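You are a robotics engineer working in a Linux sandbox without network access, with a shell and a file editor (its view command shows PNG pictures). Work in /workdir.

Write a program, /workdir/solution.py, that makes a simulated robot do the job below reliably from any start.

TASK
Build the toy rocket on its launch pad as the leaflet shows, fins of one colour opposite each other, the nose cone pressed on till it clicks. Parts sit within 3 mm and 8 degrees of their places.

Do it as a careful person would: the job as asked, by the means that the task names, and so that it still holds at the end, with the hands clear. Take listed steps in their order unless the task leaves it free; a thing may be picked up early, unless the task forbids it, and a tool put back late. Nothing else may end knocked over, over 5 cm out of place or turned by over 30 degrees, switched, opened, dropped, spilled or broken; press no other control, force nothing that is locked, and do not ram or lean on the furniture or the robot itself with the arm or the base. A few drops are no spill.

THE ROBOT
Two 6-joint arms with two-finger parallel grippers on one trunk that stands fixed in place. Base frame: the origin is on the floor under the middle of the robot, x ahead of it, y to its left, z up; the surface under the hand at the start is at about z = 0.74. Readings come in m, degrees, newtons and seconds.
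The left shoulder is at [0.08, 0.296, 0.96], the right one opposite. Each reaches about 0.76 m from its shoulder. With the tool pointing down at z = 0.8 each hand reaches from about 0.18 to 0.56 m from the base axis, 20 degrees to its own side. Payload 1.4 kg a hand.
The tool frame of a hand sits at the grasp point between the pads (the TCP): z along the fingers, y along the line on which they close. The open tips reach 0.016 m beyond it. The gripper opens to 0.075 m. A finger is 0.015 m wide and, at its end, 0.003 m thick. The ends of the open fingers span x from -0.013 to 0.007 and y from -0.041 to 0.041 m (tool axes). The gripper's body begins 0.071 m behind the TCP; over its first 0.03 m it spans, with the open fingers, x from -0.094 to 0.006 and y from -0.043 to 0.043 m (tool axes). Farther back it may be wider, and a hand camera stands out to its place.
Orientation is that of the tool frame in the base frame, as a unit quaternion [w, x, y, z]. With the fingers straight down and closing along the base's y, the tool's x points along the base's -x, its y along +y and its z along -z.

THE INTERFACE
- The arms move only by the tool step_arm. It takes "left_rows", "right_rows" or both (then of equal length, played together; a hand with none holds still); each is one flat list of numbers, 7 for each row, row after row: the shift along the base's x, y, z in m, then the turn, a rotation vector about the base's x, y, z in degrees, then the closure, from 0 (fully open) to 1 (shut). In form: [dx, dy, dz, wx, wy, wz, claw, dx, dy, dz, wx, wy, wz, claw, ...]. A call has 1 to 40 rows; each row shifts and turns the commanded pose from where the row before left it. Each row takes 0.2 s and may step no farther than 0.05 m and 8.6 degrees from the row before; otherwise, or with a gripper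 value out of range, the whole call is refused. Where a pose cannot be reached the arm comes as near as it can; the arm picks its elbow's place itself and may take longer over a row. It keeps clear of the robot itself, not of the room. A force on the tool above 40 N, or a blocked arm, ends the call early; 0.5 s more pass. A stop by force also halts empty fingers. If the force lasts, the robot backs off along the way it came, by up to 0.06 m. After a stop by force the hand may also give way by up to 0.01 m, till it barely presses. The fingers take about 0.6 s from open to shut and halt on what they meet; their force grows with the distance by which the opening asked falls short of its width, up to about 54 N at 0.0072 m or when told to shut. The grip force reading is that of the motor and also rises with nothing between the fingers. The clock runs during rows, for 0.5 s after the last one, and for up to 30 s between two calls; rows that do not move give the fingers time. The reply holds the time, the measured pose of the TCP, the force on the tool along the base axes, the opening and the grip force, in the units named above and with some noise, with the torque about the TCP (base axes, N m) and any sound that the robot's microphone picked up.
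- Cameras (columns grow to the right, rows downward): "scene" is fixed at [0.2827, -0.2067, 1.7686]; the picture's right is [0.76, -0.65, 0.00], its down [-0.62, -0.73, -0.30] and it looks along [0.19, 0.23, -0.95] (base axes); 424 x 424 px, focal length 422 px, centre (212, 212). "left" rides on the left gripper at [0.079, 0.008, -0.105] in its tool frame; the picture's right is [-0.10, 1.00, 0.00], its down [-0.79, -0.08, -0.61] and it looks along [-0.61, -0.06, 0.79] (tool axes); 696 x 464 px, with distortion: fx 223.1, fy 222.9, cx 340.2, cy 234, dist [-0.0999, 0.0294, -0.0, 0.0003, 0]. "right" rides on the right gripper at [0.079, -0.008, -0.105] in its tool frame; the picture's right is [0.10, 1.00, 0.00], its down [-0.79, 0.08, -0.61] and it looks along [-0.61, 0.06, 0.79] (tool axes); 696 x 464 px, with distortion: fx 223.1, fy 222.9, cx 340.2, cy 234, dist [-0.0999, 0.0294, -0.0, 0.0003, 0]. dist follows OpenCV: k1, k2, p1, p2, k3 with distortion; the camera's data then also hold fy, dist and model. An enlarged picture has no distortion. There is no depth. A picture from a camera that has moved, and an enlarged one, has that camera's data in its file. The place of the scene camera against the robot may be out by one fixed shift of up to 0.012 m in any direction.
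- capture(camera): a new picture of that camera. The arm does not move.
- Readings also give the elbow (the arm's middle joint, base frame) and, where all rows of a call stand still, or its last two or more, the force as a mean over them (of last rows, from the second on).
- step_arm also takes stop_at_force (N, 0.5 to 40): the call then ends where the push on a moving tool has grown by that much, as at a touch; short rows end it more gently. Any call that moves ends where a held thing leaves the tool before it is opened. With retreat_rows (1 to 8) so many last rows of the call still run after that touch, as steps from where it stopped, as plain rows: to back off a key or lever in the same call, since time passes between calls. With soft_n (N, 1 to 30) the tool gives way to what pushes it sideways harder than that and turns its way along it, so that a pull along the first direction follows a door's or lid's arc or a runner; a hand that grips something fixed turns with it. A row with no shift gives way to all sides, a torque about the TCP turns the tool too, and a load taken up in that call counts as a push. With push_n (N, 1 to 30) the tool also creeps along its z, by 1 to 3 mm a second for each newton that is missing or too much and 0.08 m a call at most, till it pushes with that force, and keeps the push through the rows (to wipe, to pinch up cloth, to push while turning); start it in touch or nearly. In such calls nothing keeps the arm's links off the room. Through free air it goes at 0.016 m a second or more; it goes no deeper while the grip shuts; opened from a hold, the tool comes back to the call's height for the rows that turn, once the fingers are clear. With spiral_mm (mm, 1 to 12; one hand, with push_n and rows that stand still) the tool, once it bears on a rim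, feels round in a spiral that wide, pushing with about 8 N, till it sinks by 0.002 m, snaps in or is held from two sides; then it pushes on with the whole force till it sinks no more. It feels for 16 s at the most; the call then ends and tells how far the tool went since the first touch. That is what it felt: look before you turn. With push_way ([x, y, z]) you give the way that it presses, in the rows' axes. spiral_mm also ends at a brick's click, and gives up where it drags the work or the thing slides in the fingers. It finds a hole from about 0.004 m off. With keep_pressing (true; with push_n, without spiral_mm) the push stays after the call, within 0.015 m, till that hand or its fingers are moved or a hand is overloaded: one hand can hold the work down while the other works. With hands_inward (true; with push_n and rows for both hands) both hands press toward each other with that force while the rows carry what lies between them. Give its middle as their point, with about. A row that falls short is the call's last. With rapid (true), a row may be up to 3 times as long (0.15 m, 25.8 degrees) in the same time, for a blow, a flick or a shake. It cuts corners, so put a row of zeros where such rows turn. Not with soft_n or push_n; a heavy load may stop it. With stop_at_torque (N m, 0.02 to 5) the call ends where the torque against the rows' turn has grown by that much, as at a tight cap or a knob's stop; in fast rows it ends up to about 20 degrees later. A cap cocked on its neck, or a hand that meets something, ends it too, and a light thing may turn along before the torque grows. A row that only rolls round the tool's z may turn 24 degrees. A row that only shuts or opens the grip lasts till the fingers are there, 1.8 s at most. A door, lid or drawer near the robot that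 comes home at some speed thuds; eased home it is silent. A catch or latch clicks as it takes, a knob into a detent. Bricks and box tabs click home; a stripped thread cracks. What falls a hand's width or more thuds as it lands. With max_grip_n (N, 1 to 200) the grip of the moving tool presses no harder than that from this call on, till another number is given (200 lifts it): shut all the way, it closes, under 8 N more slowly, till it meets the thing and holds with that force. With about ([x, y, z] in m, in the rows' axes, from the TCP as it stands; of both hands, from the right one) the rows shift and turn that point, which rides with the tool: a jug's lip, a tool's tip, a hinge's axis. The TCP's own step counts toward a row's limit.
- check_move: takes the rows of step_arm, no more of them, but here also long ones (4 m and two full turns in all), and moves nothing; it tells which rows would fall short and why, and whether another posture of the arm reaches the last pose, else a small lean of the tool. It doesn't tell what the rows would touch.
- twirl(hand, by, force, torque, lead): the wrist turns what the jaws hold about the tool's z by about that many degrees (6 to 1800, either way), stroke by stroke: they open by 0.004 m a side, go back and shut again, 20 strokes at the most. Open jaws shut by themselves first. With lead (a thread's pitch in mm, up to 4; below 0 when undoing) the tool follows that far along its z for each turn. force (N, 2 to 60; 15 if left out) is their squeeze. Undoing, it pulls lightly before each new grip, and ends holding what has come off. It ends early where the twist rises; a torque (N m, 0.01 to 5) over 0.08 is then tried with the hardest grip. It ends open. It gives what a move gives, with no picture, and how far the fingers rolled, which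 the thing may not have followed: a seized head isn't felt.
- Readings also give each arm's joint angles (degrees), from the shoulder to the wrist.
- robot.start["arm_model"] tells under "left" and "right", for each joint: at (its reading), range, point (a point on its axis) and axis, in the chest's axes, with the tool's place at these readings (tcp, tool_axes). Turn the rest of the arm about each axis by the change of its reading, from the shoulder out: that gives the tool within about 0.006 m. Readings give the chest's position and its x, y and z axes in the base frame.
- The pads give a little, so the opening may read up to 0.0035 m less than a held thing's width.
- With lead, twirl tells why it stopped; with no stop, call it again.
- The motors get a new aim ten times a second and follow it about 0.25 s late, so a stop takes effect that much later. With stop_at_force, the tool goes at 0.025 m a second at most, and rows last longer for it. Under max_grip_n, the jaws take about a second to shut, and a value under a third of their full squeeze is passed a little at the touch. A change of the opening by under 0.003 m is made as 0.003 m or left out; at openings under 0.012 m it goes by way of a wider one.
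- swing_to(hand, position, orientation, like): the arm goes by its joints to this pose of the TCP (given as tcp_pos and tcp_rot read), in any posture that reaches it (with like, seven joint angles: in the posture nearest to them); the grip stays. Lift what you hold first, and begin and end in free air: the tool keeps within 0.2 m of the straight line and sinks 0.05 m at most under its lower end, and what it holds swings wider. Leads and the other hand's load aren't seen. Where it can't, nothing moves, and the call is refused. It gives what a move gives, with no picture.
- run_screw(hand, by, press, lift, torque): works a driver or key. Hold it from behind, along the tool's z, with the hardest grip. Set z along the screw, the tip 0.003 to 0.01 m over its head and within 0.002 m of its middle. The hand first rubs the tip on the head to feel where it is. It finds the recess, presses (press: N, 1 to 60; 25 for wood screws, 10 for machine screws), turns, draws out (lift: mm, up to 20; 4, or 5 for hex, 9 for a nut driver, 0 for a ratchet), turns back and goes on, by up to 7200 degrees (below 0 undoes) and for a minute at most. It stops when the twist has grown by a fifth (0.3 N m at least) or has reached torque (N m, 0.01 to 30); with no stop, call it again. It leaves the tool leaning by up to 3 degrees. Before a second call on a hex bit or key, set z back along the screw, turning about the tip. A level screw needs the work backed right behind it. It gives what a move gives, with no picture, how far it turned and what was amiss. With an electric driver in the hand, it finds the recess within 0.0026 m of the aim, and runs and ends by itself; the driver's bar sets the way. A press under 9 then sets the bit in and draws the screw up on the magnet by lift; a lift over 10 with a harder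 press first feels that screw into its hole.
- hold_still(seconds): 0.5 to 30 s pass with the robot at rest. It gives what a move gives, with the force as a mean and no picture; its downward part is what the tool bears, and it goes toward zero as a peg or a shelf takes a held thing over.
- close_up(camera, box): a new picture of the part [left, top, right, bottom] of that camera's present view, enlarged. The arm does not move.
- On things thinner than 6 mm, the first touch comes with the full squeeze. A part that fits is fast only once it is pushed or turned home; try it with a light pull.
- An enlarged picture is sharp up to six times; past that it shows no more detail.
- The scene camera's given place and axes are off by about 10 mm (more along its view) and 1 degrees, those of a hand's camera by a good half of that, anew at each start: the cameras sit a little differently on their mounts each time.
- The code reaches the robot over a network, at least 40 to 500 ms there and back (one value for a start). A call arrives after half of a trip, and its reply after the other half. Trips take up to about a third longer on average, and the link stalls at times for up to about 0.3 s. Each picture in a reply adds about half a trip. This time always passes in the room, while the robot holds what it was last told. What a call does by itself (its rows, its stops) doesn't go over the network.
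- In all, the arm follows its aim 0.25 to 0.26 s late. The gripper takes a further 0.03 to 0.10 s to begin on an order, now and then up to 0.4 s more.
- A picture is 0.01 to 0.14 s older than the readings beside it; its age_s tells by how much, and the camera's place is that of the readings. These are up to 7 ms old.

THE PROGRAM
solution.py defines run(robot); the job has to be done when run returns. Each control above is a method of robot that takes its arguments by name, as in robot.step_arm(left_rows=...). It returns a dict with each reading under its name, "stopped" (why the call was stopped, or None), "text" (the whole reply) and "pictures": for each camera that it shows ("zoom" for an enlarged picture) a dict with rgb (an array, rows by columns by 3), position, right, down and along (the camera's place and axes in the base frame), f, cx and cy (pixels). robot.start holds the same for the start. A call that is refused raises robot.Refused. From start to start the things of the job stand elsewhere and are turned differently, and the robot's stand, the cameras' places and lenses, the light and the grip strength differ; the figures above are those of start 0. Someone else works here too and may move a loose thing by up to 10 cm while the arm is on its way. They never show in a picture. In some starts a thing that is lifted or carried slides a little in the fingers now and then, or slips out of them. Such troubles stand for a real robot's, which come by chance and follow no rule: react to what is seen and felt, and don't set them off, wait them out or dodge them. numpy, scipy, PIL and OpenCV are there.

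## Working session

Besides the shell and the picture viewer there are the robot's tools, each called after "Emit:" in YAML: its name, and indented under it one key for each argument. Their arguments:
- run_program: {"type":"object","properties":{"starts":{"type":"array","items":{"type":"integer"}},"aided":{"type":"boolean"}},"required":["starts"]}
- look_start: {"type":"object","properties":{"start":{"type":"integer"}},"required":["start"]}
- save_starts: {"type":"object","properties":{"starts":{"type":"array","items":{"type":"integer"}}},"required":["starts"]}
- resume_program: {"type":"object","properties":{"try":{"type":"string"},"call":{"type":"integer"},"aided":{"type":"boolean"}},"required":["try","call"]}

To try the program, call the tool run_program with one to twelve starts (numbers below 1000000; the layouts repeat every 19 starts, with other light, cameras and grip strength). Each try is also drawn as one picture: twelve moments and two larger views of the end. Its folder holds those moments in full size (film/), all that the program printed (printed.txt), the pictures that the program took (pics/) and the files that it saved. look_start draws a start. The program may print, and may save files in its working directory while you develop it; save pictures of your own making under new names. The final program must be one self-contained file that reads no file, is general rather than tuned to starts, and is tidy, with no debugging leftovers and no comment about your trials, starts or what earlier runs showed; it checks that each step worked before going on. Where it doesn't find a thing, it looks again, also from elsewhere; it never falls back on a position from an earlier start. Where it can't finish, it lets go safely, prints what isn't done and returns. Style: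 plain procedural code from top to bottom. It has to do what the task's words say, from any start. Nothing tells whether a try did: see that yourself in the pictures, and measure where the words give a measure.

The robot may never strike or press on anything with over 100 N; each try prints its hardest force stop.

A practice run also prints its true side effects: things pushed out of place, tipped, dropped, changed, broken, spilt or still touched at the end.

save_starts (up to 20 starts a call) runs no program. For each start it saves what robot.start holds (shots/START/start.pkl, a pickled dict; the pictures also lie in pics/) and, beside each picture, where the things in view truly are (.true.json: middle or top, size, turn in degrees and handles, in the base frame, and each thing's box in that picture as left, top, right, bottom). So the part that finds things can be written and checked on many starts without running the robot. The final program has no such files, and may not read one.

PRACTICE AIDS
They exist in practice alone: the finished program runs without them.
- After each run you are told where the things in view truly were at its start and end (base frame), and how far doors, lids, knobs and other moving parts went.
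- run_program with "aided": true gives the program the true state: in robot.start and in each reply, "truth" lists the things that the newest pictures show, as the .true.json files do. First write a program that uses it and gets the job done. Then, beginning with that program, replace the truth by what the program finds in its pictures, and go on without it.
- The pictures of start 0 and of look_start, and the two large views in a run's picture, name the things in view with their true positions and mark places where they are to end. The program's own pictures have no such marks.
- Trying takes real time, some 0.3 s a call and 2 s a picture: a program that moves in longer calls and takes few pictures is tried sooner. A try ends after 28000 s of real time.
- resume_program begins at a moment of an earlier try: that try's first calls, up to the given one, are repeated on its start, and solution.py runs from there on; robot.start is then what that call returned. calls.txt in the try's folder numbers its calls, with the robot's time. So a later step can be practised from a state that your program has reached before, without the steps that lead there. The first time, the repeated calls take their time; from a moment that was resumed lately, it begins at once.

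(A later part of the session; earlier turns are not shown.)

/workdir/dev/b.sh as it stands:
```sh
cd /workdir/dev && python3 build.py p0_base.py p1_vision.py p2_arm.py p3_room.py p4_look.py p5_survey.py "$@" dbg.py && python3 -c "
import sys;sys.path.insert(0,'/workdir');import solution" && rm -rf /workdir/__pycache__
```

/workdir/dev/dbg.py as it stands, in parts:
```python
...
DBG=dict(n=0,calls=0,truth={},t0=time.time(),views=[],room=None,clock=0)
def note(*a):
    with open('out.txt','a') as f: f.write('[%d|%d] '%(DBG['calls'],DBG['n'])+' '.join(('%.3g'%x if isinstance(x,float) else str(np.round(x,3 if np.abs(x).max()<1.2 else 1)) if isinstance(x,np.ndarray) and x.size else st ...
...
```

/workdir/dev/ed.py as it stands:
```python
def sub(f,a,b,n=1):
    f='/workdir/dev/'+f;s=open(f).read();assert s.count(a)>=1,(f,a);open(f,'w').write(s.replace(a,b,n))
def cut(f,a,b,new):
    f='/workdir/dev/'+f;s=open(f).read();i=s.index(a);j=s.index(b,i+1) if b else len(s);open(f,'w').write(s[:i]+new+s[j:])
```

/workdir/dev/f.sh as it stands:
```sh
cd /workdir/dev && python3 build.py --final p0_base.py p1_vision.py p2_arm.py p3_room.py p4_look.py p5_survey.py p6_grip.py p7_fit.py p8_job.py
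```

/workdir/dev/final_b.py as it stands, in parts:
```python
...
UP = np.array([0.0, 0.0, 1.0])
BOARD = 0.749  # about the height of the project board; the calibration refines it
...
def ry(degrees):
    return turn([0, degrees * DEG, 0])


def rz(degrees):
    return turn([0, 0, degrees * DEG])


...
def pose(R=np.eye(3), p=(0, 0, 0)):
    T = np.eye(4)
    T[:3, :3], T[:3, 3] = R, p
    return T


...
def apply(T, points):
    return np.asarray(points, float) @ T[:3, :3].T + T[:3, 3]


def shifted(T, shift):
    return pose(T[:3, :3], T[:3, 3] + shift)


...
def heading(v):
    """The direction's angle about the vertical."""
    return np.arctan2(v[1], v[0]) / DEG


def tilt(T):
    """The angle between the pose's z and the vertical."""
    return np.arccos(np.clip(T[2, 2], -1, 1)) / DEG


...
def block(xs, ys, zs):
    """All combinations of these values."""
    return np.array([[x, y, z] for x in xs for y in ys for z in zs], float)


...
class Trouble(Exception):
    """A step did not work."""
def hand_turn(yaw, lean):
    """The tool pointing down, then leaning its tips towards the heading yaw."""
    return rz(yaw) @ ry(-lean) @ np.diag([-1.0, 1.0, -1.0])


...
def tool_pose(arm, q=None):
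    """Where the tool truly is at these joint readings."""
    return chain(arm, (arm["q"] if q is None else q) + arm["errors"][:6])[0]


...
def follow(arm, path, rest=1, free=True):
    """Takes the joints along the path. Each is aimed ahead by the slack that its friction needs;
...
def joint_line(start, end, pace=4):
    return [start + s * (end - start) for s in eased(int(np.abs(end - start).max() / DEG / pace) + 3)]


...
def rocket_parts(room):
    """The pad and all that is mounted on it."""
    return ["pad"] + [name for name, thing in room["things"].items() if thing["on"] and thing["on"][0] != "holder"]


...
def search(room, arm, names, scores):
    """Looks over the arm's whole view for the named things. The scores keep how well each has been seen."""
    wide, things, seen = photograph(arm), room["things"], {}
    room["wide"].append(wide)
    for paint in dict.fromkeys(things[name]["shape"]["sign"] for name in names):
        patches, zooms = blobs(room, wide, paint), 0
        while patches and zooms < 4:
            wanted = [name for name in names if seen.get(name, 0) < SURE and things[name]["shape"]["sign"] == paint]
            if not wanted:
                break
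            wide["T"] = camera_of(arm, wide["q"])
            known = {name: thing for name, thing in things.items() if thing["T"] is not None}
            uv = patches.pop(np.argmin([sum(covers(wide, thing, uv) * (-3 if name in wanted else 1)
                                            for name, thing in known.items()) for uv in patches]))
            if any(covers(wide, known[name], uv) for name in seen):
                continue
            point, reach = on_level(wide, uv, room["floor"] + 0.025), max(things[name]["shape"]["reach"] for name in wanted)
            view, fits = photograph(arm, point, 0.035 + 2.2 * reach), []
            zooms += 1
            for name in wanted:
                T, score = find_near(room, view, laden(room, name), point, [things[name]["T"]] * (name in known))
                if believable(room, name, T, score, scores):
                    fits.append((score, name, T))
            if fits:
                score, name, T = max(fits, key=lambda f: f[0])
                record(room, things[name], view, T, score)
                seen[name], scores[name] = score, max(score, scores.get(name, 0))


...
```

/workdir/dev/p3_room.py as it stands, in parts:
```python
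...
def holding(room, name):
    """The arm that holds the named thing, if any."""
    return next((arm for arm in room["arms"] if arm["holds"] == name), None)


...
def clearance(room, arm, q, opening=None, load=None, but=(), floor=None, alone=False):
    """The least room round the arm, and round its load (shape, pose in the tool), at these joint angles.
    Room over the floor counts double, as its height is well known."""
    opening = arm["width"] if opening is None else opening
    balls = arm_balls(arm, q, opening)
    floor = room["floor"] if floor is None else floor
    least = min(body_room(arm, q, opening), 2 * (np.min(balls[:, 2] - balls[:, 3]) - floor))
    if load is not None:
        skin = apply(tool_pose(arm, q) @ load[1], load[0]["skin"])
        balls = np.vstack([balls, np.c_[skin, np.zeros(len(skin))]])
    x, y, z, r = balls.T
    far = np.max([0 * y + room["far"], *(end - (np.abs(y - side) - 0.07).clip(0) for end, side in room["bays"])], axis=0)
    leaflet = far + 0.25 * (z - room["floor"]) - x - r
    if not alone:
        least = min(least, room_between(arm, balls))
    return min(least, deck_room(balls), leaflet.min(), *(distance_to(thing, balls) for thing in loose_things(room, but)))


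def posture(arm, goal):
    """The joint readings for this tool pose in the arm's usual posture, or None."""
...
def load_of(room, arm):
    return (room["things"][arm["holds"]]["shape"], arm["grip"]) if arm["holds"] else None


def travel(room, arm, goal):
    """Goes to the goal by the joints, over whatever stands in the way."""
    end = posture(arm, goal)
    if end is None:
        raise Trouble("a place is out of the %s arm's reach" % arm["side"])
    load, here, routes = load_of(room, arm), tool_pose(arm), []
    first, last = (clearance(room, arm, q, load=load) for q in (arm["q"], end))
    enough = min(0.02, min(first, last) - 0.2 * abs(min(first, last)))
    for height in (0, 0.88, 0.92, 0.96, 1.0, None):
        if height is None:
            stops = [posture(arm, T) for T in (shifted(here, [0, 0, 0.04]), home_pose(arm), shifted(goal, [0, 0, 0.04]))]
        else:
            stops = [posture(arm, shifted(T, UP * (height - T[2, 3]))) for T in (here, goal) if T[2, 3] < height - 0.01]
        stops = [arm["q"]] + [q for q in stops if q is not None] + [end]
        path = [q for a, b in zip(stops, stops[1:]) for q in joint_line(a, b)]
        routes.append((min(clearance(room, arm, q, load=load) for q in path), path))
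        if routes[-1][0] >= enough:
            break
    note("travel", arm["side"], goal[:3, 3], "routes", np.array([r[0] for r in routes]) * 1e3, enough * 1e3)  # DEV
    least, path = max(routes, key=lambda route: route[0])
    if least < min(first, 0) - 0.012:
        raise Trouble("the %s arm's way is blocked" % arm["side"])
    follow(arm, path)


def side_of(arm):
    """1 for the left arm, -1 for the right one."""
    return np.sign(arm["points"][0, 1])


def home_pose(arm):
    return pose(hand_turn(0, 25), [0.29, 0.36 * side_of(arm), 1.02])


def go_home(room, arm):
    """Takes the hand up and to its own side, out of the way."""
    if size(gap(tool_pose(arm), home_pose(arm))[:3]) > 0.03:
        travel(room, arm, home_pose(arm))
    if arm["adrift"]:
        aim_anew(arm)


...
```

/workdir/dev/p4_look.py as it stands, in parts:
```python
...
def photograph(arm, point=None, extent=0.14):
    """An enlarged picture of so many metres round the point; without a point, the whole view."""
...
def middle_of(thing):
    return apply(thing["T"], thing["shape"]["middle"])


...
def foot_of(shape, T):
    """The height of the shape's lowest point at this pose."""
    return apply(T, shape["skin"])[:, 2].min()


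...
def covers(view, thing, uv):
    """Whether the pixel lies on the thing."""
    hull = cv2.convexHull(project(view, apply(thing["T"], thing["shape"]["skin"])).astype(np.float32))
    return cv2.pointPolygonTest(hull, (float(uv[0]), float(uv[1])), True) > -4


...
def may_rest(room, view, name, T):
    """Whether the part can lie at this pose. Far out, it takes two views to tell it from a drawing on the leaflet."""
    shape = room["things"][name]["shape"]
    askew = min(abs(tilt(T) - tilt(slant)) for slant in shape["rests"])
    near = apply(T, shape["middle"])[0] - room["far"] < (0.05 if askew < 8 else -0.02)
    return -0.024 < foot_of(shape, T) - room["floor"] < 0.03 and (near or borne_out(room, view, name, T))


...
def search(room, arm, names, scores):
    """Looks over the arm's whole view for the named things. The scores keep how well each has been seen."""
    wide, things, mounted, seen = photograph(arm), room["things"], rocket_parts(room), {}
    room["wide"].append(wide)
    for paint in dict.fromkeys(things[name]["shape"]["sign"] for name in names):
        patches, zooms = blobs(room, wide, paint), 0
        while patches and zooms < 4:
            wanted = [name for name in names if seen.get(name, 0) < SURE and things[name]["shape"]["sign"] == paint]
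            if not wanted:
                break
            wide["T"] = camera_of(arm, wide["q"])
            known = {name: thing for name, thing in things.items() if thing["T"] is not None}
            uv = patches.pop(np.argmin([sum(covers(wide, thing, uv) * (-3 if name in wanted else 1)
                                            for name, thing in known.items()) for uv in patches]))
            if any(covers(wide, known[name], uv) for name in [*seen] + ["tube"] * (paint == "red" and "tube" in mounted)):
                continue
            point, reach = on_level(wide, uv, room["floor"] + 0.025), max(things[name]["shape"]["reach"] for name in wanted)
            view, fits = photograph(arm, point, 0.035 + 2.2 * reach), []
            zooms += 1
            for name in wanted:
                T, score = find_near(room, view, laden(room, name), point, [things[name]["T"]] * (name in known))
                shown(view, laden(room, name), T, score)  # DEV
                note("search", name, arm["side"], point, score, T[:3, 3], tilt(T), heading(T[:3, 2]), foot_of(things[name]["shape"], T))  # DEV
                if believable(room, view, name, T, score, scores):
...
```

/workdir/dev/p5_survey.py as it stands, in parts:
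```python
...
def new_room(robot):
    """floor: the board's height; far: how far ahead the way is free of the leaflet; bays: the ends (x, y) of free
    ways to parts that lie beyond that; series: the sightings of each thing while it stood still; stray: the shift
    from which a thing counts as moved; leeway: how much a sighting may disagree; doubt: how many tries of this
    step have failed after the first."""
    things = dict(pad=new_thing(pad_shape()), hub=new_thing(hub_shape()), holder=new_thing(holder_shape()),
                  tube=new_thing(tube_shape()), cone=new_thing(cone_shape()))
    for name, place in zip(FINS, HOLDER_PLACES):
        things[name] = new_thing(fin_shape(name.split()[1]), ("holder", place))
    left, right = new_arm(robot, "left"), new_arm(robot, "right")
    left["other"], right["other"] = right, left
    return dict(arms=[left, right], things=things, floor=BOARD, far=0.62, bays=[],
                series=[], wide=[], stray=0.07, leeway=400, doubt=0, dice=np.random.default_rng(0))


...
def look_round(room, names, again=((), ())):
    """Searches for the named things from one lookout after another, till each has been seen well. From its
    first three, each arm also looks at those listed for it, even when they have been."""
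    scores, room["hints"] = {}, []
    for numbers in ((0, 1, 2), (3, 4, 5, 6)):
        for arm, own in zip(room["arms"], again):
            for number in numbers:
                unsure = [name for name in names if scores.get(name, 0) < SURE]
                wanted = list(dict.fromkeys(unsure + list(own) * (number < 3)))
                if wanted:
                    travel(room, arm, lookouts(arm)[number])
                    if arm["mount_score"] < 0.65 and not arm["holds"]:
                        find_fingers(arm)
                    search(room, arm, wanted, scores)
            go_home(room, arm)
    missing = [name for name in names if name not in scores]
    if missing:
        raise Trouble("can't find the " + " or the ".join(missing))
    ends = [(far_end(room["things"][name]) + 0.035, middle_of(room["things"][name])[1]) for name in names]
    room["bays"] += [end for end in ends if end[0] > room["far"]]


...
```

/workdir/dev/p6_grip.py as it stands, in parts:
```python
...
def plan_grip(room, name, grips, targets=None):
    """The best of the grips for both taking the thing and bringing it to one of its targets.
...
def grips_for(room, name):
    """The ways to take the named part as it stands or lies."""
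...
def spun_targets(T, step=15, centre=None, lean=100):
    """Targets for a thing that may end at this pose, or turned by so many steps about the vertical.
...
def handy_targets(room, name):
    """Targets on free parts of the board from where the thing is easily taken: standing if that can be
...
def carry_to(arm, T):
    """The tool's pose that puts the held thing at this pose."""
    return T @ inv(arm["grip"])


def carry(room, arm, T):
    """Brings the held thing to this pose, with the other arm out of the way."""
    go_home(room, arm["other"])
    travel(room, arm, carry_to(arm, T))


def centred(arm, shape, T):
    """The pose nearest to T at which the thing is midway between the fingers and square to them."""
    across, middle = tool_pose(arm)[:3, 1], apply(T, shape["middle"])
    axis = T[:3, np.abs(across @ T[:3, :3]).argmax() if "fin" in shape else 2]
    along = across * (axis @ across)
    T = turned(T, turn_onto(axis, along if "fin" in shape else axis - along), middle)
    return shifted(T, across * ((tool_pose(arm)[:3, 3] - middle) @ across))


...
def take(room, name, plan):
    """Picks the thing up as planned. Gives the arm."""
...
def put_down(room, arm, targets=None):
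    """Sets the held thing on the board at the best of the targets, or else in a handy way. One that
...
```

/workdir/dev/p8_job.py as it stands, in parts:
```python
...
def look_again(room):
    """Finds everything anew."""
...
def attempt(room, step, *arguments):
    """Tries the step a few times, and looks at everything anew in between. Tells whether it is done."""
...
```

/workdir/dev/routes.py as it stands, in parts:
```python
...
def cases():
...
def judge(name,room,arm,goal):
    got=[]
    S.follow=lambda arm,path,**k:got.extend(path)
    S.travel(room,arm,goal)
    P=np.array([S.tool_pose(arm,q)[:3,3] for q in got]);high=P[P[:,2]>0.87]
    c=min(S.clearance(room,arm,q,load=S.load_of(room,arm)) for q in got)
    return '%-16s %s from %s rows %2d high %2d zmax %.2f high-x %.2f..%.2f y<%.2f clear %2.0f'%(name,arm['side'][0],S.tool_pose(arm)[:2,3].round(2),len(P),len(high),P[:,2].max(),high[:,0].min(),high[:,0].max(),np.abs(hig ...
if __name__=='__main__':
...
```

```bash
cd /workdir/dev && cat > /tmp/e.py <<'E'
from ed import *
cut('p3_room.py','def travel(room','def side_of','''def stopovers(arm, here, goal):
    """Lists of poses by which to go from here to the goal, the lower ways first."""
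    for height in (0, 0.88, 0.92, 0.96, 1.0):
        yield [shifted(T, UP * (height - T[2, 3])) for T in (here, goal) if T[2, 3] < height - 0.01]
    yield [shifted(here, 0.04 * UP), home_pose(arm), shifted(goal, 0.04 * UP)]


def travel(room, arm, goal, rather=()):
    """Goes to the goal by the joints, over whatever stands in the way. The given stopovers are tried first."""
    end = posture(arm, goal)
    if end is None:
        raise Trouble("a place is out of the %s arm's reach" % arm["side"])
    load, routes = load_of(room, arm), []
    first, last = (clearance(room, arm, q, load=load) for q in (arm["q"], end))
    enough = min(0.02, min(first, last) - 0.2 * abs(min(first, last)))
    for poses in (*rather, *stopovers(arm, tool_pose(arm), goal)):
        stops = [q for q in (arm["q"], *(posture(arm, T) for T in poses), end) if q is not None]
        path = [q for a, b in zip(stops, stops[1:]) for q in joint_line(a, b)]
        routes.append((min(clearance(room, arm, q, load=load) for q in path), path))
        if routes[-1][0] >= enough:
            break
    note("travel", arm["side"], goal[:3, 3], "routes", np.array([r[0] for r in routes]) * 1e3, enough * 1e3)  # DEV
    least, path = max(routes, key=lambda route: route[0])
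    if least < min(first, 0) - 0.012:
        raise Trouble("the %s arm's way is blocked" % arm["side"])
    follow(arm, path)


''')
cut('p6_grip.py','def carry(room','def centred','''def low_ways(arm, goal):
    """Stopovers for turning the hand low over the board, and rising only beside the goal."""
    yaw = heading(goal[:3, 1]) - 90
    for more, distance, way in block((0, 0.03, 0.06), (0.12, 0.15), (90, 115, 65, 140)):
        aside = rz(way * side_of(arm))[:, 0]
        low = pose(hand_turn(yaw, 45), [*(goal[:3, 3] + distance * aside)[:2], BOARD + 0.06 + more])
        yield [low, shifted(goal, 0.07 * aside + 0.005 * UP)]


def carry(room, arm, T):
    """Brings the held thing to this pose, with the other arm out of the way.
    One that has far to rise is kept low for as long as it can be, in case it falls."""
    go_home(room, arm["other"])
    goal = carry_to(arm, T)
    travel(room, arm, goal, low_ways(arm, goal) if goal[2, 3] > tool_pose(arm)[2, 3] + 0.12 else ())


''')
sub('routes.py','S.travel(room,arm,goal)','S.note=lambda *a:N.append(len(a[4]));N=[]\n    S.carry(room,arm,goal@arm["grip"])')
sub('routes.py',"clear %2.0f'%(","clear %2.0f n %d'%(")
sub('routes.py',"c*1e3)","c*1e3,N[-1])")
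E
PYTHONPATH=. python3 /tmp/e.py && sh b.sh p6_grip.py p7_fit.py p8_job.py && time python3 routes.py | cut -c5-16,24-200
```

```text
start114     [0.33 0.31] rows 39 high 11 zmax 0.96 high-x 0.43..0.44 y<0.15 clear 19 n 1 lean 28->75 yaw -128->-40
start115     [0.38 0.23] rows 37 high 11 zmax 0.96 high-x 0.44..0.45 y<0.15 clear 18 n 1 lean 29->73 yaw -127->-32
start116     [0.37 0.24] rows 35 high 10 zmax 0.96 high-x 0.43..0.44 y<0.07 clear 19 n 1 lean 28->75 yaw -123->-41
start117     [0.37 0.24] rows 36 high 11 zmax 0.96 high-x 0.42..0.43 y<0.15 clear 20 n 1 lean 28->75 yaw -117->-29
start119     [0.4  0.32] rows 32 high 11 zmax 0.96 high-x 0.39..0.40 y<0.15 clear 15 n 1 lean 30->74 yaw -82->-61
start120     [0.37 0.24] rows 36 high 14 zmax 0.96 high-x 0.39..0.40 y<0.18 clear 20 n 1 lean 28->80 yaw -123->-74
start122     [0.37 0.23] rows 37 high 22 zmax 0.96 high-x 0.31..0.39 y<0.14 clear 16 n 2 lean 22->78 yaw 59->79
start123     [0.36 0.22] rows 47 high 12 zmax 0.96 high-x 0.39..0.40 y<0.17 clear 21 n 1 lean 30->72 yaw 87->-57
start125     [0.37 0.24] rows 33 high 11 zmax 0.96 high-x 0.40..0.41 y<0.13 clear 15 n 1 lean 30->72 yaw -117->-41
start129     [0.37 0.23] rows 47 high 11 zmax 0.95 high-x 0.38..0.39 y<0.13 clear 20 n 1 lean 30->75 yaw 90->-63
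start131     [0.38 0.21] rows 39 high 23 zmax 0.96 high-x 0.32..0.39 y<0.11 clear 17 n 2 lean 25->75 yaw 57->80
start130     [0.36 0.25] rows 41 high 11 zmax 0.95 high-x 0.39..0.40 y<0.13 clear 17 n 1 lean 21->81 yaw -106->-6
start210     [0.36 0.23] rows 39 high 11 zmax 0.96 high-x 0.44..0.45 y<0.15 clear 18 n 1 lean 30->72 yaw 87->-34
start216     [0.27 0.22] rows 36 high 11 zmax 0.96 high-x 0.39..0.40 y<0.11 clear 18 n 1 lean 31->72 yaw 70->-46
start217     [0.37 0.23] rows 37 high 21 zmax 0.96 high-x 0.31..0.39 y<0.12 clear 17 n 4 lean 22->77 yaw 59->81
start219     [0.24 0.28] rows 34 high 11 zmax 0.96 high-x 0.36..0.39 y<0.14 clear 16 n 6 lean 30->74 yaw -10->-60
start220     [0.37 0.24] rows 34 high 11 zmax 0.96 high-x 0.37..0.40 y<0.12 clear 19 n 2 lean 30->73 yaw -117->-43
start221     [0.37 0.24] rows 33 high 19 zmax 0.96 high-x 0.27..0.37 y<0.16 clear 19 n 4 lean 29->78 yaw 49->82
start222     [0.38 0.22] rows 42 high 11 zmax 0.96 high-x 0.38..0.39 y<0.13 clear 18 n 1 lean 30->72 yaw -263->-33
start223     [0.33 0.19] rows 66 high 17 zmax 0.95 high-x 0.43..0.45 y<0.21 clear 20 n 1 lean 28->86 yaw 85->-72
start224     [0.37 0.22] rows 48 high 11 zmax 0.96 high-x 0.37..0.38 y<0.14 clear 21 n 1 lean 29->75 yaw -270->-64
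start227     [0.31 0.3 ] rows 40 high 11 zmax 0.96 high-x 0.39..0.39 y<0.12 clear 19 n 1 lean 29->75 yaw -113->-19
start304     [0.33 0.32] rows 41 high 10 zmax 0.95 high-x 0.43..0.44 y<0.13 clear 19 n 1 lean 29->75 yaw -128->-29
start305     [0.38 0.23] rows 42 high 11 zmax 0.96 high-x 0.44..0.45 y<0.15 clear 18 n 1 lean 30->72 yaw -266->-37
start306     [0.37 0.24] rows 31 high  9 zmax 0.96 high-x 0.43..0.43 y<0.07 clear 16 n 1 lean 28->74 yaw -116->-44
start307     [0.37 0.24] rows 34 high 11 zmax 0.96 high-x 0.43..0.44 y<0.15 clear 21 n 1 lean 28->75 yaw -117->-32
start308     [0.37 0.22] rows 35 high 10 zmax 0.96 high-x 0.41..0.42 y<0.11 clear 18 n 1 lean 31->73 yaw 72->-41
start309     [0.4  0.31] rows 33 high 11 zmax 0.96 high-x 0.38..0.39 y<0.14 clear 17 n 1 lean 30->74 yaw -82->-64
start310     [0.37 0.23] rows 38 high 15 zmax 0.96 high-x 0.39..0.41 y<0.18 clear 19 n 1 lean 27->82 yaw -130->-74
start311     [0.27 0.22] rows 40 high 11 zmax 0.96 high-x 0.38..0.39 y<0.13 clear 19 n 1 lean 29->74 yaw 69->-55
start312     [0.36 0.24] rows 62 high 57 zmax 1.00 high-x 0.36..0.41 y<0.24 clear 18 n 29 lean 22->80 yaw 65->-148
start313     [0.36 0.23] rows 47 high 11 zmax 0.96 high-x 0.39..0.40 y<0.16 clear 19 n 1 lean 30->72 yaw 87->-63
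start314     [0.25 0.27] rows 30 high 16 zmax 0.96 high-x 0.33..0.39 y<0.13 clear 19 n 4 lean 37->67 yaw -6->-40
start225     [0.19 0.5 ] rows 41 high 11 zmax 0.96 high-x 0.38..0.39 y<0.12 clear  9 n 1 lean 34->73 yaw -65->-23
start315     [0.37 0.24] rows 33 high 11 zmax 0.96 high-x 0.37..0.40 y<0.12 clear 18 n 2 lean 30->73 yaw -117->-43
start316     [0.36 0.25] rows 29 high 16 zmax 0.96 high-x 0.36..0.39 y<0.19 clear 17 n 2 lean 29->74 yaw 87->9
start317     [0.37 0.23] rows 40 high 11 zmax 0.96 high-x 0.39..0.40 y<0.13 clear 19 n 1 lean 30->72 yaw -269->-33
start318     [0.33 0.21] rows 32 high 11 zmax 0.96 high-x 0.40..0.43 y<0.20 clear 21 n 2 lean 28->74 yaw -123->-53
start223     [0.33 0.21] rows 38 high 11 zmax 0.96 high-x 0.40..0.42 y<0.20 clear 23 n 2 lean 29->75 yaw -116->1
start760000  [0.33 0.32] rows 41 high 11 zmax 0.96 high-x 0.43..0.44 y<0.14 clear 20 n 1 lean 29->74 yaw -128->-29
start38000   [0.33 0.32] rows 39 high 11 zmax 0.95 high-x 0.43..0.44 y<0.15 clear 20 n 1 lean 29->74 yaw -128->-39
start38004   [0.36 0.22] rows 34 high 10 zmax 0.95 high-x 0.42..0.43 y<0.11 clear 17 n 1 lean 30->72 yaw 73->-35
real	0m10.822s
user	0m10.770s
sys	0m0.073s
```

```bash
cd /workdir/dev && cat > /tmp/r.py <<'E'
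import sys;sys.path.insert(0,'/workdir/dev')
from routes import *
out=[]
for name,room,arm,goal in cases():
    got=[];S.follow=lambda arm,path,**k:got.extend(path);S.note=lambda *a:0
    S.carry(room,arm,goal@arm['grip'])
    out.append(round(1e3*(min(S.foot_of(room['things']['cone']['shape'],S.tool_pose(arm,q)@arm['grip']) for q in got)-room['floor'])))
print(out)
E
python3 /tmp/r.py
cat > x_far.py <<'E'
def run(robot):
    room = new_room(robot)
    attempt(room, survey)
    attempt(room, place_pad)
    cone, dice = room["things"]["cone"], np.random.default_rng(int(robot.start["left_tcp_pos"][1] * 1e5) % 99991)
    leaf = lambda: [t for k, t in DBG["truth"].get("rocket leaflet", [])][-1]
    for trial in range(3):
        L = leaf()
        across, ahead = rz(L["yaw"])[:, 0], rz(L["yaw"] + 90)[:, 0]
        foot = np.array([*L["centre"][:2], 0.74]) - ahead * L["size"][1] / 2
        site = [foot - across * 0.33 + ahead * 0.06, foot - ahead * 0.055 + across * dice.uniform(-0.18, 0.1), foot - across * 0.26][trial]
        site[0] = min(site[0], 0.685)
        note("FIXTURE", trial, site, foot)
        def stash(room):
            room["bays"] = [(site[0] + 0.07, site[1])]
            def targets(arm, grip):
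                spin, options = heading(grip[:3, 1]) + 90, []
                for slant in [ry(103) @ rz(-spin), ry(103) @ rz(180 - spin), rz(-spin)]:
                    T = pose(slant, site - [*(slant @ cone["shape"]["middle"])[:2], foot_of(cone["shape"], pose(slant))])
                    options += [(c * 0.2 + 3 * dice.random(), o) for c, o in spun_targets(T, centre=site, lean=80)(arm, grip)]
                return options
            arm = holding(room, "cone") or take(room, "cone", plan_grip(room, "cone", grips_for(room, "cone"), targets))
            put_down(room, arm, targets)
            go_home(room, arm)
        try:
            stash(room)
        except Trouble as t:
            print("fixture failed", trial, t)
            attempt(room, look_again)
            continue
        where = (middle_of(cone).round(3), round(tilt(cone["T"])), round(heading(cone["T"][:3, 2])))
        cone["T"], cone["sightings"] = None, []
        note("RETRIEVE", *where)
        def retrieve(room):
            if cone["T"] is None:
                look_again(room)
            arm = holding(room, "cone") or take(room, "cone", plan_grip(room, "cone", grips_for(room, "cone"), handy_targets(room, "cone")))
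            put_down(room, arm)
        n = DBG["calls"]
        ok = attempt(room, retrieve)
        print("trial", trial, "far %.2f" % room["far"], *where, ok, DBG["calls"] - n, "calls")
        if not ok:
            break
    attempt(room, clear_hands)
E
sh b.sh p6_grip.py p7_fit.py p8_job.py x_far.py
```

```text
[11, 6, 5, 6, -1, 5, 29, 22, 2, 24, 26, 16, 10, 5, 27, 0, 3, 20, 16, 25, 26, 9, 18, 15, 2, 5, 6, -3, 5, 12, 35, 22, 27, -4, 3, 30, 12, 1, 14, 15, 17, 9]
```

Emit:
run_program:
  starts: [4,11,15]
  aided: true

```text
start 4: the program ran to its end; ended at 549 s after 298 calls; force stops 0; side effects: none; picture: runs/042_start4/film.png
truly, at the start (base frame, m): launch pad middle [0.483, 0.041, 0.791], turned -8.0 degrees; fin hub middle [0.335, 0.088, 0.782], turned -108.0 degrees; yellow rocket fin middle [0.359, -0.092, 0.775], turned -179.0 degrees; blue rocket fin middle [0.36, -0.128, 0.775], turned -179.0 degrees; yellow rocket fin middle [0.36, -0.164, 0.775], turned -179.0 degrees; blue rocket fin middle [0.361, -0.2, 0.775], turned -179.0 degrees; rocket body tube middle [0.378, 0.359, 0.796], turned -31.0 degrees; nose cone middle [0.477, 0.164, 0.769], turned -20.0 degrees; fin holder middle [0.358, -0.146, 0.756], turned -89.0 degrees; green project board middle [0.346, 0.044, 0.744], turned -89.0 degrees
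truly, at the end (base frame, m): launch pad middle [0.427, 0.024, 0.791], turned -5.0 degrees; fin hub middle [0.335, 0.088, 0.782], turned -108.0 degrees; yellow rocket fin middle [0.359, -0.092, 0.775], turned -179.0 degrees; blue rocket fin middle [0.36, -0.128, 0.775], turned -179.0 degrees; yellow rocket fin middle [0.36, -0.164, 0.775], turned -179.0 degrees; blue rocket fin middle [0.361, -0.2, 0.775], turned -179.0 degrees; rocket body tube middle [0.378, 0.359, 0.796], turned -31.0 degrees; nose cone middle [0.372, 0.24, 0.769], turned 129.0 degrees; fin holder middle [0.358, -0.146, 0.756], turned -89.0 degrees; green project board middle [0.346, 0.044, 0.744], turned -89.0 degrees
trial 0 far 0.55 [0.664 0.299 0.757] 103 -29 True 61 calls
trial 1 far 0.55 [0.592 0.053 0.755] 106 -33 True 38 calls
trial 2 far 0.55 [0.61  0.223 0.756] 103 -61 True 53 calls

start 11: the program ran to its end; ended at 412 s after 230 calls; force stops 0; side effects: none; picture: runs/042_start11/film.png
truly, at the start (base frame, m): launch pad middle [0.406, 0.026, 0.791], turned 126.0 degrees; fin hub middle [0.242, 0.083, 0.782], turned -116.0 degrees; yellow rocket fin middle [0.353, -0.141, 0.775], turned 179.0 degrees; blue rocket fin middle [0.352, -0.177, 0.775], turned 179.0 degrees; yellow rocket fin middle [0.352, -0.213, 0.775], turned 179.0 degrees; blue rocket fin middle [0.351, -0.249, 0.775], turned 179.0 degrees; rocket body tube middle [0.346, 0.18, 0.796], turned 166.0 degrees; nose cone middle [0.454, 0.177, 0.769], turned 137.0 degrees; fin holder middle [0.35, -0.195, 0.756], turned -91.0 degrees; green project board middle [0.342, -0.005, 0.744], turned -91.0 degrees; rocket leaflet middle [0.674, 0.07, 0.873], turned -109.0 degrees
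truly, at the end (base frame, m): launch pad middle [0.406, 0.026, 0.791], turned 126.0 degrees; fin hub middle [0.242, 0.083, 0.782], turned -116.0 degrees; yellow rocket fin middle [0.353, -0.141, 0.775], turned 179.0 degrees; blue rocket fin middle [0.352, -0.177, 0.775], turned 179.0 degrees; yellow rocket fin middle [0.352, -0.213, 0.775], turned 179.0 degrees; blue rocket fin middle [0.351, -0.249, 0.775], turned 179.0 degrees; rocket body tube middle [0.346, 0.18, 0.796], turned 166.0 degrees; nose cone middle [0.403, 0.253, 0.769], turned 162.0 degrees; fin holder middle [0.35, -0.195, 0.756], turned -91.0 degrees
trial 0 far 0.51 [0.686 0.388 0.758] 104 -170 True 64 calls
trial 1 far 0.51 [0.553 0.201 0.759] 104 1 True 36 calls
fixture failed 2 the left arm was stopped in row 8 (left hand): the held thing left the tool; the commanded pose is now the measured one

start 15: the program ran to its end; ended at 696 s after 363 calls; force stops 0; side effects: none; picture: runs/042_start15/film.png
truly, at the start (base frame, m): launch pad middle [0.403, 0.027, 0.791], turned -134.0 degrees; fin hub middle [0.255, -0.043, 0.782], turned -78.0 degrees; yellow rocket fin middle [0.304, -0.133, 0.775], turned -178.0 degrees; blue rocket fin middle [0.305, -0.169, 0.775], turned -178.0 degrees; yellow rocket fin middle [0.306, -0.205, 0.775], turned -178.0 degrees; blue rocket fin middle [0.307, -0.241, 0.775], turned -178.0 degrees; rocket body tube middle [0.27, 0.263, 0.796], turned -142.0 degrees; nose cone middle [0.376, 0.252, 0.769], turned -149.0 degrees; fin holder middle [0.304, -0.187, 0.756], turned -88.0 degrees; green project board middle [0.289, 0.003, 0.744], turned -88.0 degrees; rocket leaflet middle [0.671, -0.03, 0.873], turned -108.0 degrees
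truly, at the end (base frame, m): launch pad middle [0.369, 0.041, 0.791], turned -135.0 degrees; fin hub middle [0.255, -0.043, 0.782], turned -78.0 degrees; yellow rocket fin middle [0.304, -0.133, 0.775], turned -178.0 degrees; blue rocket fin middle [0.305, -0.169, 0.775], turned -178.0 degrees; yellow rocket fin middle [0.306, -0.205, 0.775], turned -178.0 degrees; blue rocket fin middle [0.307, -0.241, 0.775], turned -178.0 degrees; rocket body tube middle [0.27, 0.263, 0.796], turned -142.0 degrees; nose cone middle [0.363, 0.227, 0.768], turned -86.0 degrees; fin holder middle [0.304, -0.187, 0.756], turned -88.0 degrees
trial 0 far 0.48 [0.688 0.286 0.756] 103 175 True 67 calls
trial 1 far 0.48 [0.571 0.155 0.757] 103 45 True 70 calls
trial 2 far 0.48 [0.659 0.247 0.757] 104 -180 True 67 calls
```

```bash
cd /workdir/dev && cat > /tmp/e.py <<'E'
from ed import *
sub('p3_room.py','''        balls = np.vstack([balls, np.c_[skin, np.zeros(len(skin))]])
''','''        balls, least = np.vstack([balls, np.c_[skin, np.zeros(len(skin))]]), min(least, skin[:, 2].min() - floor)
''')
sub('p3_room.py','''    Room over the floor counts double, as its height is well known."""''','''    The arm's room over the floor counts double, as that height is well known."""''')
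sub('p6_grip.py','''    yaw = heading(goal[:3, 1]) - 90
    for more, distance, way in block((0, 0.03, 0.06), (0.12, 0.15), (90, 115, 65, 140)):
        aside = rz(way * side_of(arm))[:, 0]
        low = pose(hand_turn(yaw, 45), [*(goal[:3, 3] + distance * aside)[:2], BOARD + 0.06 + more])
        yield [low, shifted(goal, 0.07 * aside + 0.005 * UP)]
''','''    here, yaw = tool_pose(arm), heading(goal[:3, 1]) - 90
    for height in BOARD + np.array([0.07, 0.095, 0.12]):
        for distance, way in block((0.12, 0.15), (90, 115, 65, 140), [0])[:, :2]:
            aside = rz(way * side_of(arm))[:, 0]
            low = pose(hand_turn(yaw, 45), [*(goal[:3, 3] + distance * aside)[:2], height])
            yield [shifted(here, (height - here[2, 3]) * UP), low, shifted(goal, 0.07 * aside + 0.005 * UP)]
''')
E
PYTHONPATH=. python3 /tmp/e.py && grep -n -A4 "^def block" p1_vision.py && sh b.sh p6_grip.py p7_fit.py p8_job.py && python3 /tmp/r.py && python3 routes.py | cut -c10-16,36-100 | awk '{printf "%s r%s h%s z%s c%s n%s | ", $1,$3,$5,$7,$12,$14}'; grep -h "search cone" ../runs/042_*/out.txt | sed 's/[][]/ /g' | awk '$8>0.55 && $9>0.6 {printf "%s(%s,%s) ",$8,$9,$10}'
```

```text
52:def block(xs, ys, zs):
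53-    """All combinations of these values."""
54-    return np.array([[x, y, z] for x in xs for y in ys for z in zs], float)
55-
56-
--
222:def blocked(solids, eye, points, far=1.0, slack=8e-5):
223-    """Which of the rays from the eye to the points (or beyond) run into one of the solids."""
224-    hit = np.zeros(len(points), bool)
225-    for planes in solids:
226-        rate = (points - eye) @ planes[:, :3].T
[22, 17, 18, 17, 18, 36, 38, 32, 17, 35, 37, 27, 22, 15, 37, 30, 20, 29, 27, 28, 37, 19, 28, 25, 16, 19, 18, 37, 18, 23, 35, 33, 35, 7, 15, 38, 24, 40, 25, 26, 27, 19]
114 r42 h11 z0.96 c19 n1 | 115 r40 h11 z0.96 c17 n1 | 116 r39 h10 z0.96 c18 n1 | 117 r38 h11 z0.96 c17 n1 | 119 r34 h10 z0.96 c18 n2 | 120 r41 h16 z0.96 c20 n9 | 122 r40 h23 z0.96 c16 n2 | 123 r49 h11 z0.96 c21 n1 | 125 r37 h11 z0.96 c17 n2 | 129 r51 h11 z0.95 c20 n1 | 131 r42 h23 z0.96 c17 n2 | 130 r45 h12 z0.95 c17 n1 | 210 r42 h11 z0.96 c18 n1 | 216 r39 h11 z0.96 c15 n1 | 217 r40 h22 z0.96 c17 n4 | 219 r35 h17 z0.96 c19 n8 | 220 r39 h12 z0.96 c19 n4 | 221 r36 h19 z0.96 c19 n4 | 222 r44 h11 z0.96 c18 n1 | 223 r69 h17 z0.95 c20 n1 | 224 r51 h11 z0.96 c21 n1 | 227 r42 h11 z0.96 c19 n1 | 304 r44 h10 z0.95 c19 n1 | 305 r45 h11 z0.96 c18 n1 | 306 r37 h10 z0.96 c16 n2 | 307 r37 h10 z0.96 c19 n2 | 308 r38 h10 z0.96 c18 n1 | 309 r32 h17 z0.96 c18 n4 | 310 r37 h13 z0.96 c18 n4 | 311 r42 h11 z0.96 c19 n1 | 312 r62 h57 z1.00 c18 n29 | 313 r50 h11 z0.96 c19 n1 | 314 r34 h16 z0.96 c19 n4 | 225 r43 h11 z0.96 c7 n1 | 315 r36 h11 z0.96 c15 n2 | 316 r32 h16 z0.96 c18 n2 | 317 r42 h11 z0.96 c19 n1 | 318 r30 h15 z0.96 c20 n8 | 223 r41 h11 z0.96 c23 n2 | 760000 r45 h11 z0.96 c20 n1 | 38000 r42 h11 z0.95 c20 n1 | 38004 r36 h9 z0.95 c17 n1 | 0.738(0.635,-0.084) 0.94(0.717,0.389) 0.67(0.759,0.01) 0.954(0.718,0.39) 0.843(0.715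,0.386) 0.668(0.723,-0.191) 0.937(0.721,0.284) 0.965(0.72,0.284) 0.577(0.715,0.282) 0.962(0.718,0.278) 0.958(0.69,0.247) 0.988(0.688,0.248) 0.958(0.688,0.243) 0.961(0.689,0.242) 0.956(0.632,0.313) 0.908(0.634,0.314) 0.692(0.691,-0.207) 0.553(0.646,0.283) 0.788(0.773,-0.185) 0.947(0.633,0.31) 0.637(0.739,-0.239) 0.671(0.702,-0.222) 
```

```bash
cd /workdir/dev && cat > /tmp/e.py <<'E'
from ed import *
sub('p4_look.py','''    near = apply(T, shape["middle"])[0] - room["far"] < (0.05 if askew < 8 else -0.02)
''','''    edge = room["board"][:, 0].max() if "board" in room else 0.6
    near = apply(T, shape["middle"])[0] < edge + 0.07 * (askew < 8)
''')
sub('p5_survey.py','''ways to parts that lie beyond that; series: the sightings of each thing while it stood still; stray: the shift
    from which a thing counts as moved; leeway: how much a sighting may disagree; doubt: how many tries of this
    step have failed after the first."""''','''ways to parts that lie beyond that; hints: doubtful fits of the present search; series: the sightings of each
    thing while it stood still; stray: the shift from which a thing counts as moved; leeway: how much a sighting
    may disagree; doubt: how many tries of this step have failed after the first."""''')
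sub('p5_survey.py','far=0.62, bays=[],','far=0.62, bays=[], hints=[],')
sub('p5_survey.py','''    first three, each arm also looks at those listed for it, even when they have been."""''','''    first three, each arm also looks at those listed for it, even when they have been. The way to a thing
    that has been seen is taken to be free."""''')
sub('p4_look.py','''            if any(covers(wide, known[name], uv) for name in [*seen] + ["tube"] * (paint == "red" and "tube" in mounted)):
''','''            if any(covers(wide, known[name], uv) for name in [*seen] + ["tube"] * (paint == "red" and striped)):
''')
sub('p4_look.py','''    wide, things, mounted, seen = photograph(arm), room["things"], rocket_parts(room), {}
''','''    wide, things, seen = photograph(arm), room["things"], {}
    striped = "tube" in rocket_parts(room)  # then the rocket's own red stripe is no part to be found
''')
E
PYTHONPATH=. python3 /tmp/e.py && sh f.sh && cd .. && diff dev/final_b.py solution.py; awk 'length>125' solution.py | wc -l; grep -c "DEV\|note(" solution.py; python3 -B -c "import solution"; md5sum solution.py
```

```text
792c792
<     Room over the floor counts double, as its height is well known."""
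---
>     The arm's room over the floor counts double, as that height is well known."""
799,801c799,802
<         balls = np.vstack([balls, np.c_[skin, np.zeros(len(skin))]])
<     x, _, z, r = balls.T
<     leaflet = room["far"] + 0.25 * (z - room["floor"]) - x - r
---
>         balls, least = np.vstack([balls, np.c_[skin, np.zeros(len(skin))]]), min(least, skin[:, 2].min() - floor)
>     x, y, z, r = balls.T
>     far = np.max([0 * y + room["far"], *(end - (np.abs(y - side) - 0.07).clip(0) for end, side in room["bays"])], axis=0)
>     leaflet = far + 0.25 * (z - room["floor"]) - x - r
824,825c825,833
< def travel(room, arm, goal):
<     """Goes to the goal by the joints, over whatever stands in the way."""
---
> def stopovers(arm, here, goal):
>     """Lists of poses by which to go from here to the goal, the lower ways first."""
>     for height in (0, 0.88, 0.92, 0.96, 1.0):
>         yield [shifted(T, UP * (height - T[2, 3])) for T in (here, goal) if T[2, 3] < height - 0.01]
>     yield [shifted(here, 0.04 * UP), home_pose(arm), shifted(goal, 0.04 * UP)]
> 
> 
> def travel(room, arm, goal, rather=()):
>     """Goes to the goal by the joints, over whatever stands in the way. The given stopovers are tried first."""
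829c837
<     load, here, routes = load_of(room, arm), tool_pose(arm), []
---
>     load, routes = load_of(room, arm), []
832,837c840,841
<     for height in (0, 0.88, 0.92, 0.96, 1.0, None):
<         if height is None:
<             stops = [posture(arm, T) for T in (shifted(here, [0, 0, 0.04]), home_pose(arm), shifted(goal, [0, 0, 0.04]))]
<         else:
<             stops = [posture(arm, shifted(T, UP * (height - T[2, 3]))) for T in (here, goal) if T[2, 3] < height - 0.01]
<         stops = [arm["q"]] + [q for q in stops if q is not None] + [end]
---
>     for poses in (*rather, *stopovers(arm, tool_pose(arm), goal)):
>         stops = [q for q in (arm["q"], *(posture(arm, T) for T in poses), end) if q is not None]
1108c1112
<         if 0.018 < width < 0.22 and box[4] > 60 and 0.17 < point[0] < room["far"] + 0.1 and abs(point[1]) < 0.65:
---
>         if 0.018 < width < 0.22 and box[4] > 60 and 0.17 < point[0] < 0.8 and abs(point[1]) < 0.65:
1133,1134c1137,1148
< def may_rest(room, shape, T):
<     """Whether a part can lie at this pose, as the parts that are drawn on the leaflet can't."""
---
> def borne_out(room, view, name, T):
>     """Notes a doubtful fit, and tells whether a view from well aside has given the same pose."""
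>     middle = apply(T, room["things"][name]["shape"]["middle"])
>     way = unit(middle - view["T"][:3, 3])
>     room["hints"].append((name, middle, T[:3, 2], way))
>     return any(other == name and size(place - middle) < 0.025 and axis @ T[:3, 2] > 0.975 and sight_line @ way < 0.94
>                for other, place, axis, sight_line in room["hints"])
> 
> 
> def may_rest(room, view, name, T):
>     """Whether the part can lie at this pose. Far out, it takes two views to tell it from a drawing on the leaflet."""
>     shape = room["things"][name]["shape"]
1136,1137c1150,1152
<     beyond = apply(T, shape["middle"])[0] - room["far"]
<     return -0.024 < foot_of(shape, T) - room["floor"] < 0.03 and beyond < (0.05 if askew < 8 else -0.02)
---
>     edge = room["board"][:, 0].max() if "board" in room else 0.6
>     near = apply(T, shape["middle"])[0] < edge + 0.07 * (askew < 8)
>     return -0.024 < foot_of(shape, T) - room["floor"] < 0.03 and (near or borne_out(room, view, name, T))
1147c1162
< def believable(room, name, T, score, scores):
---
> def believable(room, view, name, T, score, scores):
1154c1169
<     return score > 0.55 and may_rest(room, thing["shape"], T) and not twin and not worse
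---
>     return score > 0.55 and may_rest(room, view, name, T) and not twin and not worse
1159a1175
>     striped = "tube" in rocket_parts(room)  # then the rocket's own red stripe is no part to be found
1171c1187
<             if any(covers(wide, known[name], uv) for name in seen):
---
>             if any(covers(wide, known[name], uv) for name in [*seen] + ["tube"] * (paint == "red" and striped)):
1178c1194
<                 if believable(room, name, T, score, scores):
---
>                 if believable(room, view, name, T, score, scores):
1216c1232,1233
<     """floor: the board's height; far: how far ahead the way is free of the leaflet; series: the sightings of each
---
>     """floor: the board's height; far: how far ahead the way is free of the leaflet; bays: the ends (x, y) of free
>     ways to parts that lie beyond that; hints: doubtful fits of the present search; series: the sightings of each
1225c1242
<     return dict(arms=[left, right], things=things, floor=BOARD, far=0.62,
---
>     return dict(arms=[left, right], things=things, floor=BOARD, far=0.62, bays=[], hints=[],
1236a1254,1257
> def far_end(thing):
>     return apply(thing["T"], thing["shape"]["skin"])[:, 0].max()
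> 
> 
1239,1240c1260,1262
<     first three, each arm also looks at those listed for it, even when they have been."""
<     scores = {}
---
>     first three, each arm also looks at those listed for it, even when they have been. The way to a thing
>     that has been seen is taken to be free."""
>     scores, room["hints"] = {}, []
1254a1277,1278
>     ends = [(far_end(room["things"][name]) + 0.035, middle_of(room["things"][name])[1]) for name in names]
>     room["bays"] += [end for end in ends if end[0] > room["far"]]
1265a1290
>         room["bays"] = []
1271a1297
>         room["far"], room["bays"] = 0.02 + max(room["board"][:, 0].max(), *map(far_end, loose_things(room))), []
1273,1274d1298
<     reaches = [apply(thing["T"], thing["shape"]["skin"])[:, 0].max() for thing in loose_things(room)]
<     room["far"] = 0.02 + max(room["board"][:, 0].max(), *reaches)
1424c1448,1449
<     """Grips across a round thing that lies on its side."""
---
>     """Grips across a round thing that lies on its side. The pads reach less far on the camera's side,
>     so there they move up to the cone's shoulder, to hold it where it doesn't taper."""
1427c1452,1453
<         tool = pose(hand_turn(heading(T[:3, 2]) + flip, lean) @ rx(roll), apply(T, height * UP))
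---
>         point = apply(T, (height - 0.0065 * (name == "cone" and flip == 0)) * UP)
>         tool = pose(hand_turn(heading(T[:3, 2]) + flip, lean) @ rx(roll), point)
1607a1634,1643
> def low_ways(arm, goal):
>     """Stopovers for turning the hand low over the board, and rising only beside the goal."""
>     here, yaw = tool_pose(arm), heading(goal[:3, 1]) - 90
>     for height in BOARD + np.array([0.07, 0.095, 0.12]):
>         for distance, way in block((0.12, 0.15), (90, 115, 65, 140), [0])[:, :2]:
>             aside = rz(way * side_of(arm))[:, 0]
>             low = pose(hand_turn(yaw, 45), [*(goal[:3, 3] + distance * aside)[:2], height])
>             yield [shifted(here, (height - here[2, 3]) * UP), low, shifted(goal, 0.07 * aside + 0.005 * UP)]
> 
> 
1609c1645,1646
<     """Brings the held thing to this pose, with the other arm out of the way."""
---
>     """Brings the held thing to this pose, with the other arm out of the way.
>     One that has far to rise is kept low for as long as it can be, in case it falls."""
1611c1648,1649
<     travel(room, arm, carry_to(arm, T))
---
>     goal = carry_to(arm, T)
>     travel(room, arm, goal, low_ways(arm, goal) if goal[2, 3] > tool_pose(arm)[2, 3] + 0.12 else ())
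0
0
5db79bd45283c88fc82452ab92e236b2  solution.py
```

Emit:
run_program:
  starts: [38014,38004]

```text
start 38014: the program ran to its end; ended at 1194 s after 638 calls; force stops 0; side effects: none; picture: runs/043_start38014/film.png
truly, at the start (base frame, m): launch pad middle [0.525, 0.037, 0.791], turned -162.0 degrees; fin hub middle [0.375, 0.024, 0.782], turned 163.0 degrees; yellow rocket fin middle [0.414, -0.225, 0.775], turned -178.0 degrees; blue rocket fin middle [0.415, -0.261, 0.775], turned -178.0 degrees; yellow rocket fin middle [0.417, -0.297, 0.775], turned -178.0 degrees; blue rocket fin middle [0.418, -0.333, 0.775], turned -178.0 degrees; rocket body tube middle [0.443, 0.211, 0.796], turned -151.0 degrees; nose cone middle [0.314, 0.119, 0.769], turned 25.0 degrees; fin holder middle [0.414, -0.279, 0.756], turned -88.0 degrees; green project board middle [0.398, -0.09, 0.744], turned -88.0 degrees
truly, at the end (base frame, m): launch pad middle [0.433, 0.028, 0.791], turned -154.0 degrees; fin hub middle [0.434, 0.028, 0.796], turned -140.0 degrees; yellow rocket fin middle [0.409, 0.057, 0.789], turned 130.0 degrees; blue rocket fin middle [0.463, 0.052, 0.789], turned 40.0 degrees; yellow rocket fin middle [0.458, -0.002, 0.789], turned -50.0 degrees; blue rocket fin middle [0.405, 0.003, 0.789], turned -140.0 degrees; rocket body tube middle [0.434, 0.028, 0.86], turned -172.0 degrees; nose cone middle [0.434, 0.028, 0.929], turned 126.0 degrees; fin holder middle [0.414, -0.277, 0.756], turned -88.0 degrees; green project board middle [0.398, -0.09, 0.744], turned -88.0 degrees
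Trouble: the left arm was stopped in row 9 (left hand): the held thing left the tool; the commanded pose is now the measured one
Trouble: the pad is not where it was
Trouble: the left arm was stopped in row 9 (left hand): the held thing left the tool; the commanded pose is now the measured one
Trouble: the left arm was stopped in row 8 (left hand): the held thing left the tool; the commanded pose is now the measured one
The rocket is built.

start 38004: the program ran to its end; ended at 814 s after 435 calls; force stops 0; side effects: none; picture: runs/043_start38004/film.png
truly, at the start (base frame, m): launch pad middle [0.483, 0.041, 0.791], turned -8.0 degrees; fin hub middle [0.335, 0.089, 0.782], turned -108.0 degrees; yellow rocket fin middle [0.359, -0.092, 0.775], turned -179.0 degrees; blue rocket fin middle [0.36, -0.128, 0.775], turned -179.0 degrees; yellow rocket fin middle [0.36, -0.164, 0.775], turned -179.0 degrees; blue rocket fin middle [0.361, -0.2, 0.775], turned -179.0 degrees; rocket body tube middle [0.378, 0.359, 0.796], turned -31.0 degrees; nose cone middle [0.477, 0.164, 0.769], turned -20.0 degrees; fin holder middle [0.358, -0.146, 0.756], turned -89.0 degrees; green project board middle [0.346, 0.044, 0.744], turned -89.0 degrees
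truly, at the end (base frame, m): launch pad middle [0.43, 0.024, 0.791], turned -7.0 degrees; fin hub middle [0.43, 0.024, 0.796], turned 129.0 degrees; yellow rocket fin middle [0.406, 0.053, 0.789], turned 129.0 degrees; blue rocket fin middle [0.459, 0.048, 0.789], turned 39.0 degrees; yellow rocket fin middle [0.454, -0.006, 0.789], turned -51.0 degrees; blue rocket fin middle [0.4, 0.0, 0.789], turned -141.0 degrees; rocket body tube middle [0.43, 0.023, 0.86], turned -82.0 degrees; nose cone middle [0.43, 0.023, 0.929], turned 103.0 degrees; fin holder middle [0.358, -0.143, 0.756], turned -88.0 degrees; green project board middle [0.346, 0.044, 0.744], turned -89.0 degrees
Trouble: the left arm was stopped in row 14 (left hand): the held thing left the tool; the commanded pose is now the measured one
The rocket is built.
```

```bash
cd /workdir && cp solution.py dev/final_c.py && mkdir -p dev/keep_c && cp dev/p*.py dev/keep_c/ && md5sum solution.py
```

```text
5db79bd45283c88fc82452ab92e236b2  solution.py
```

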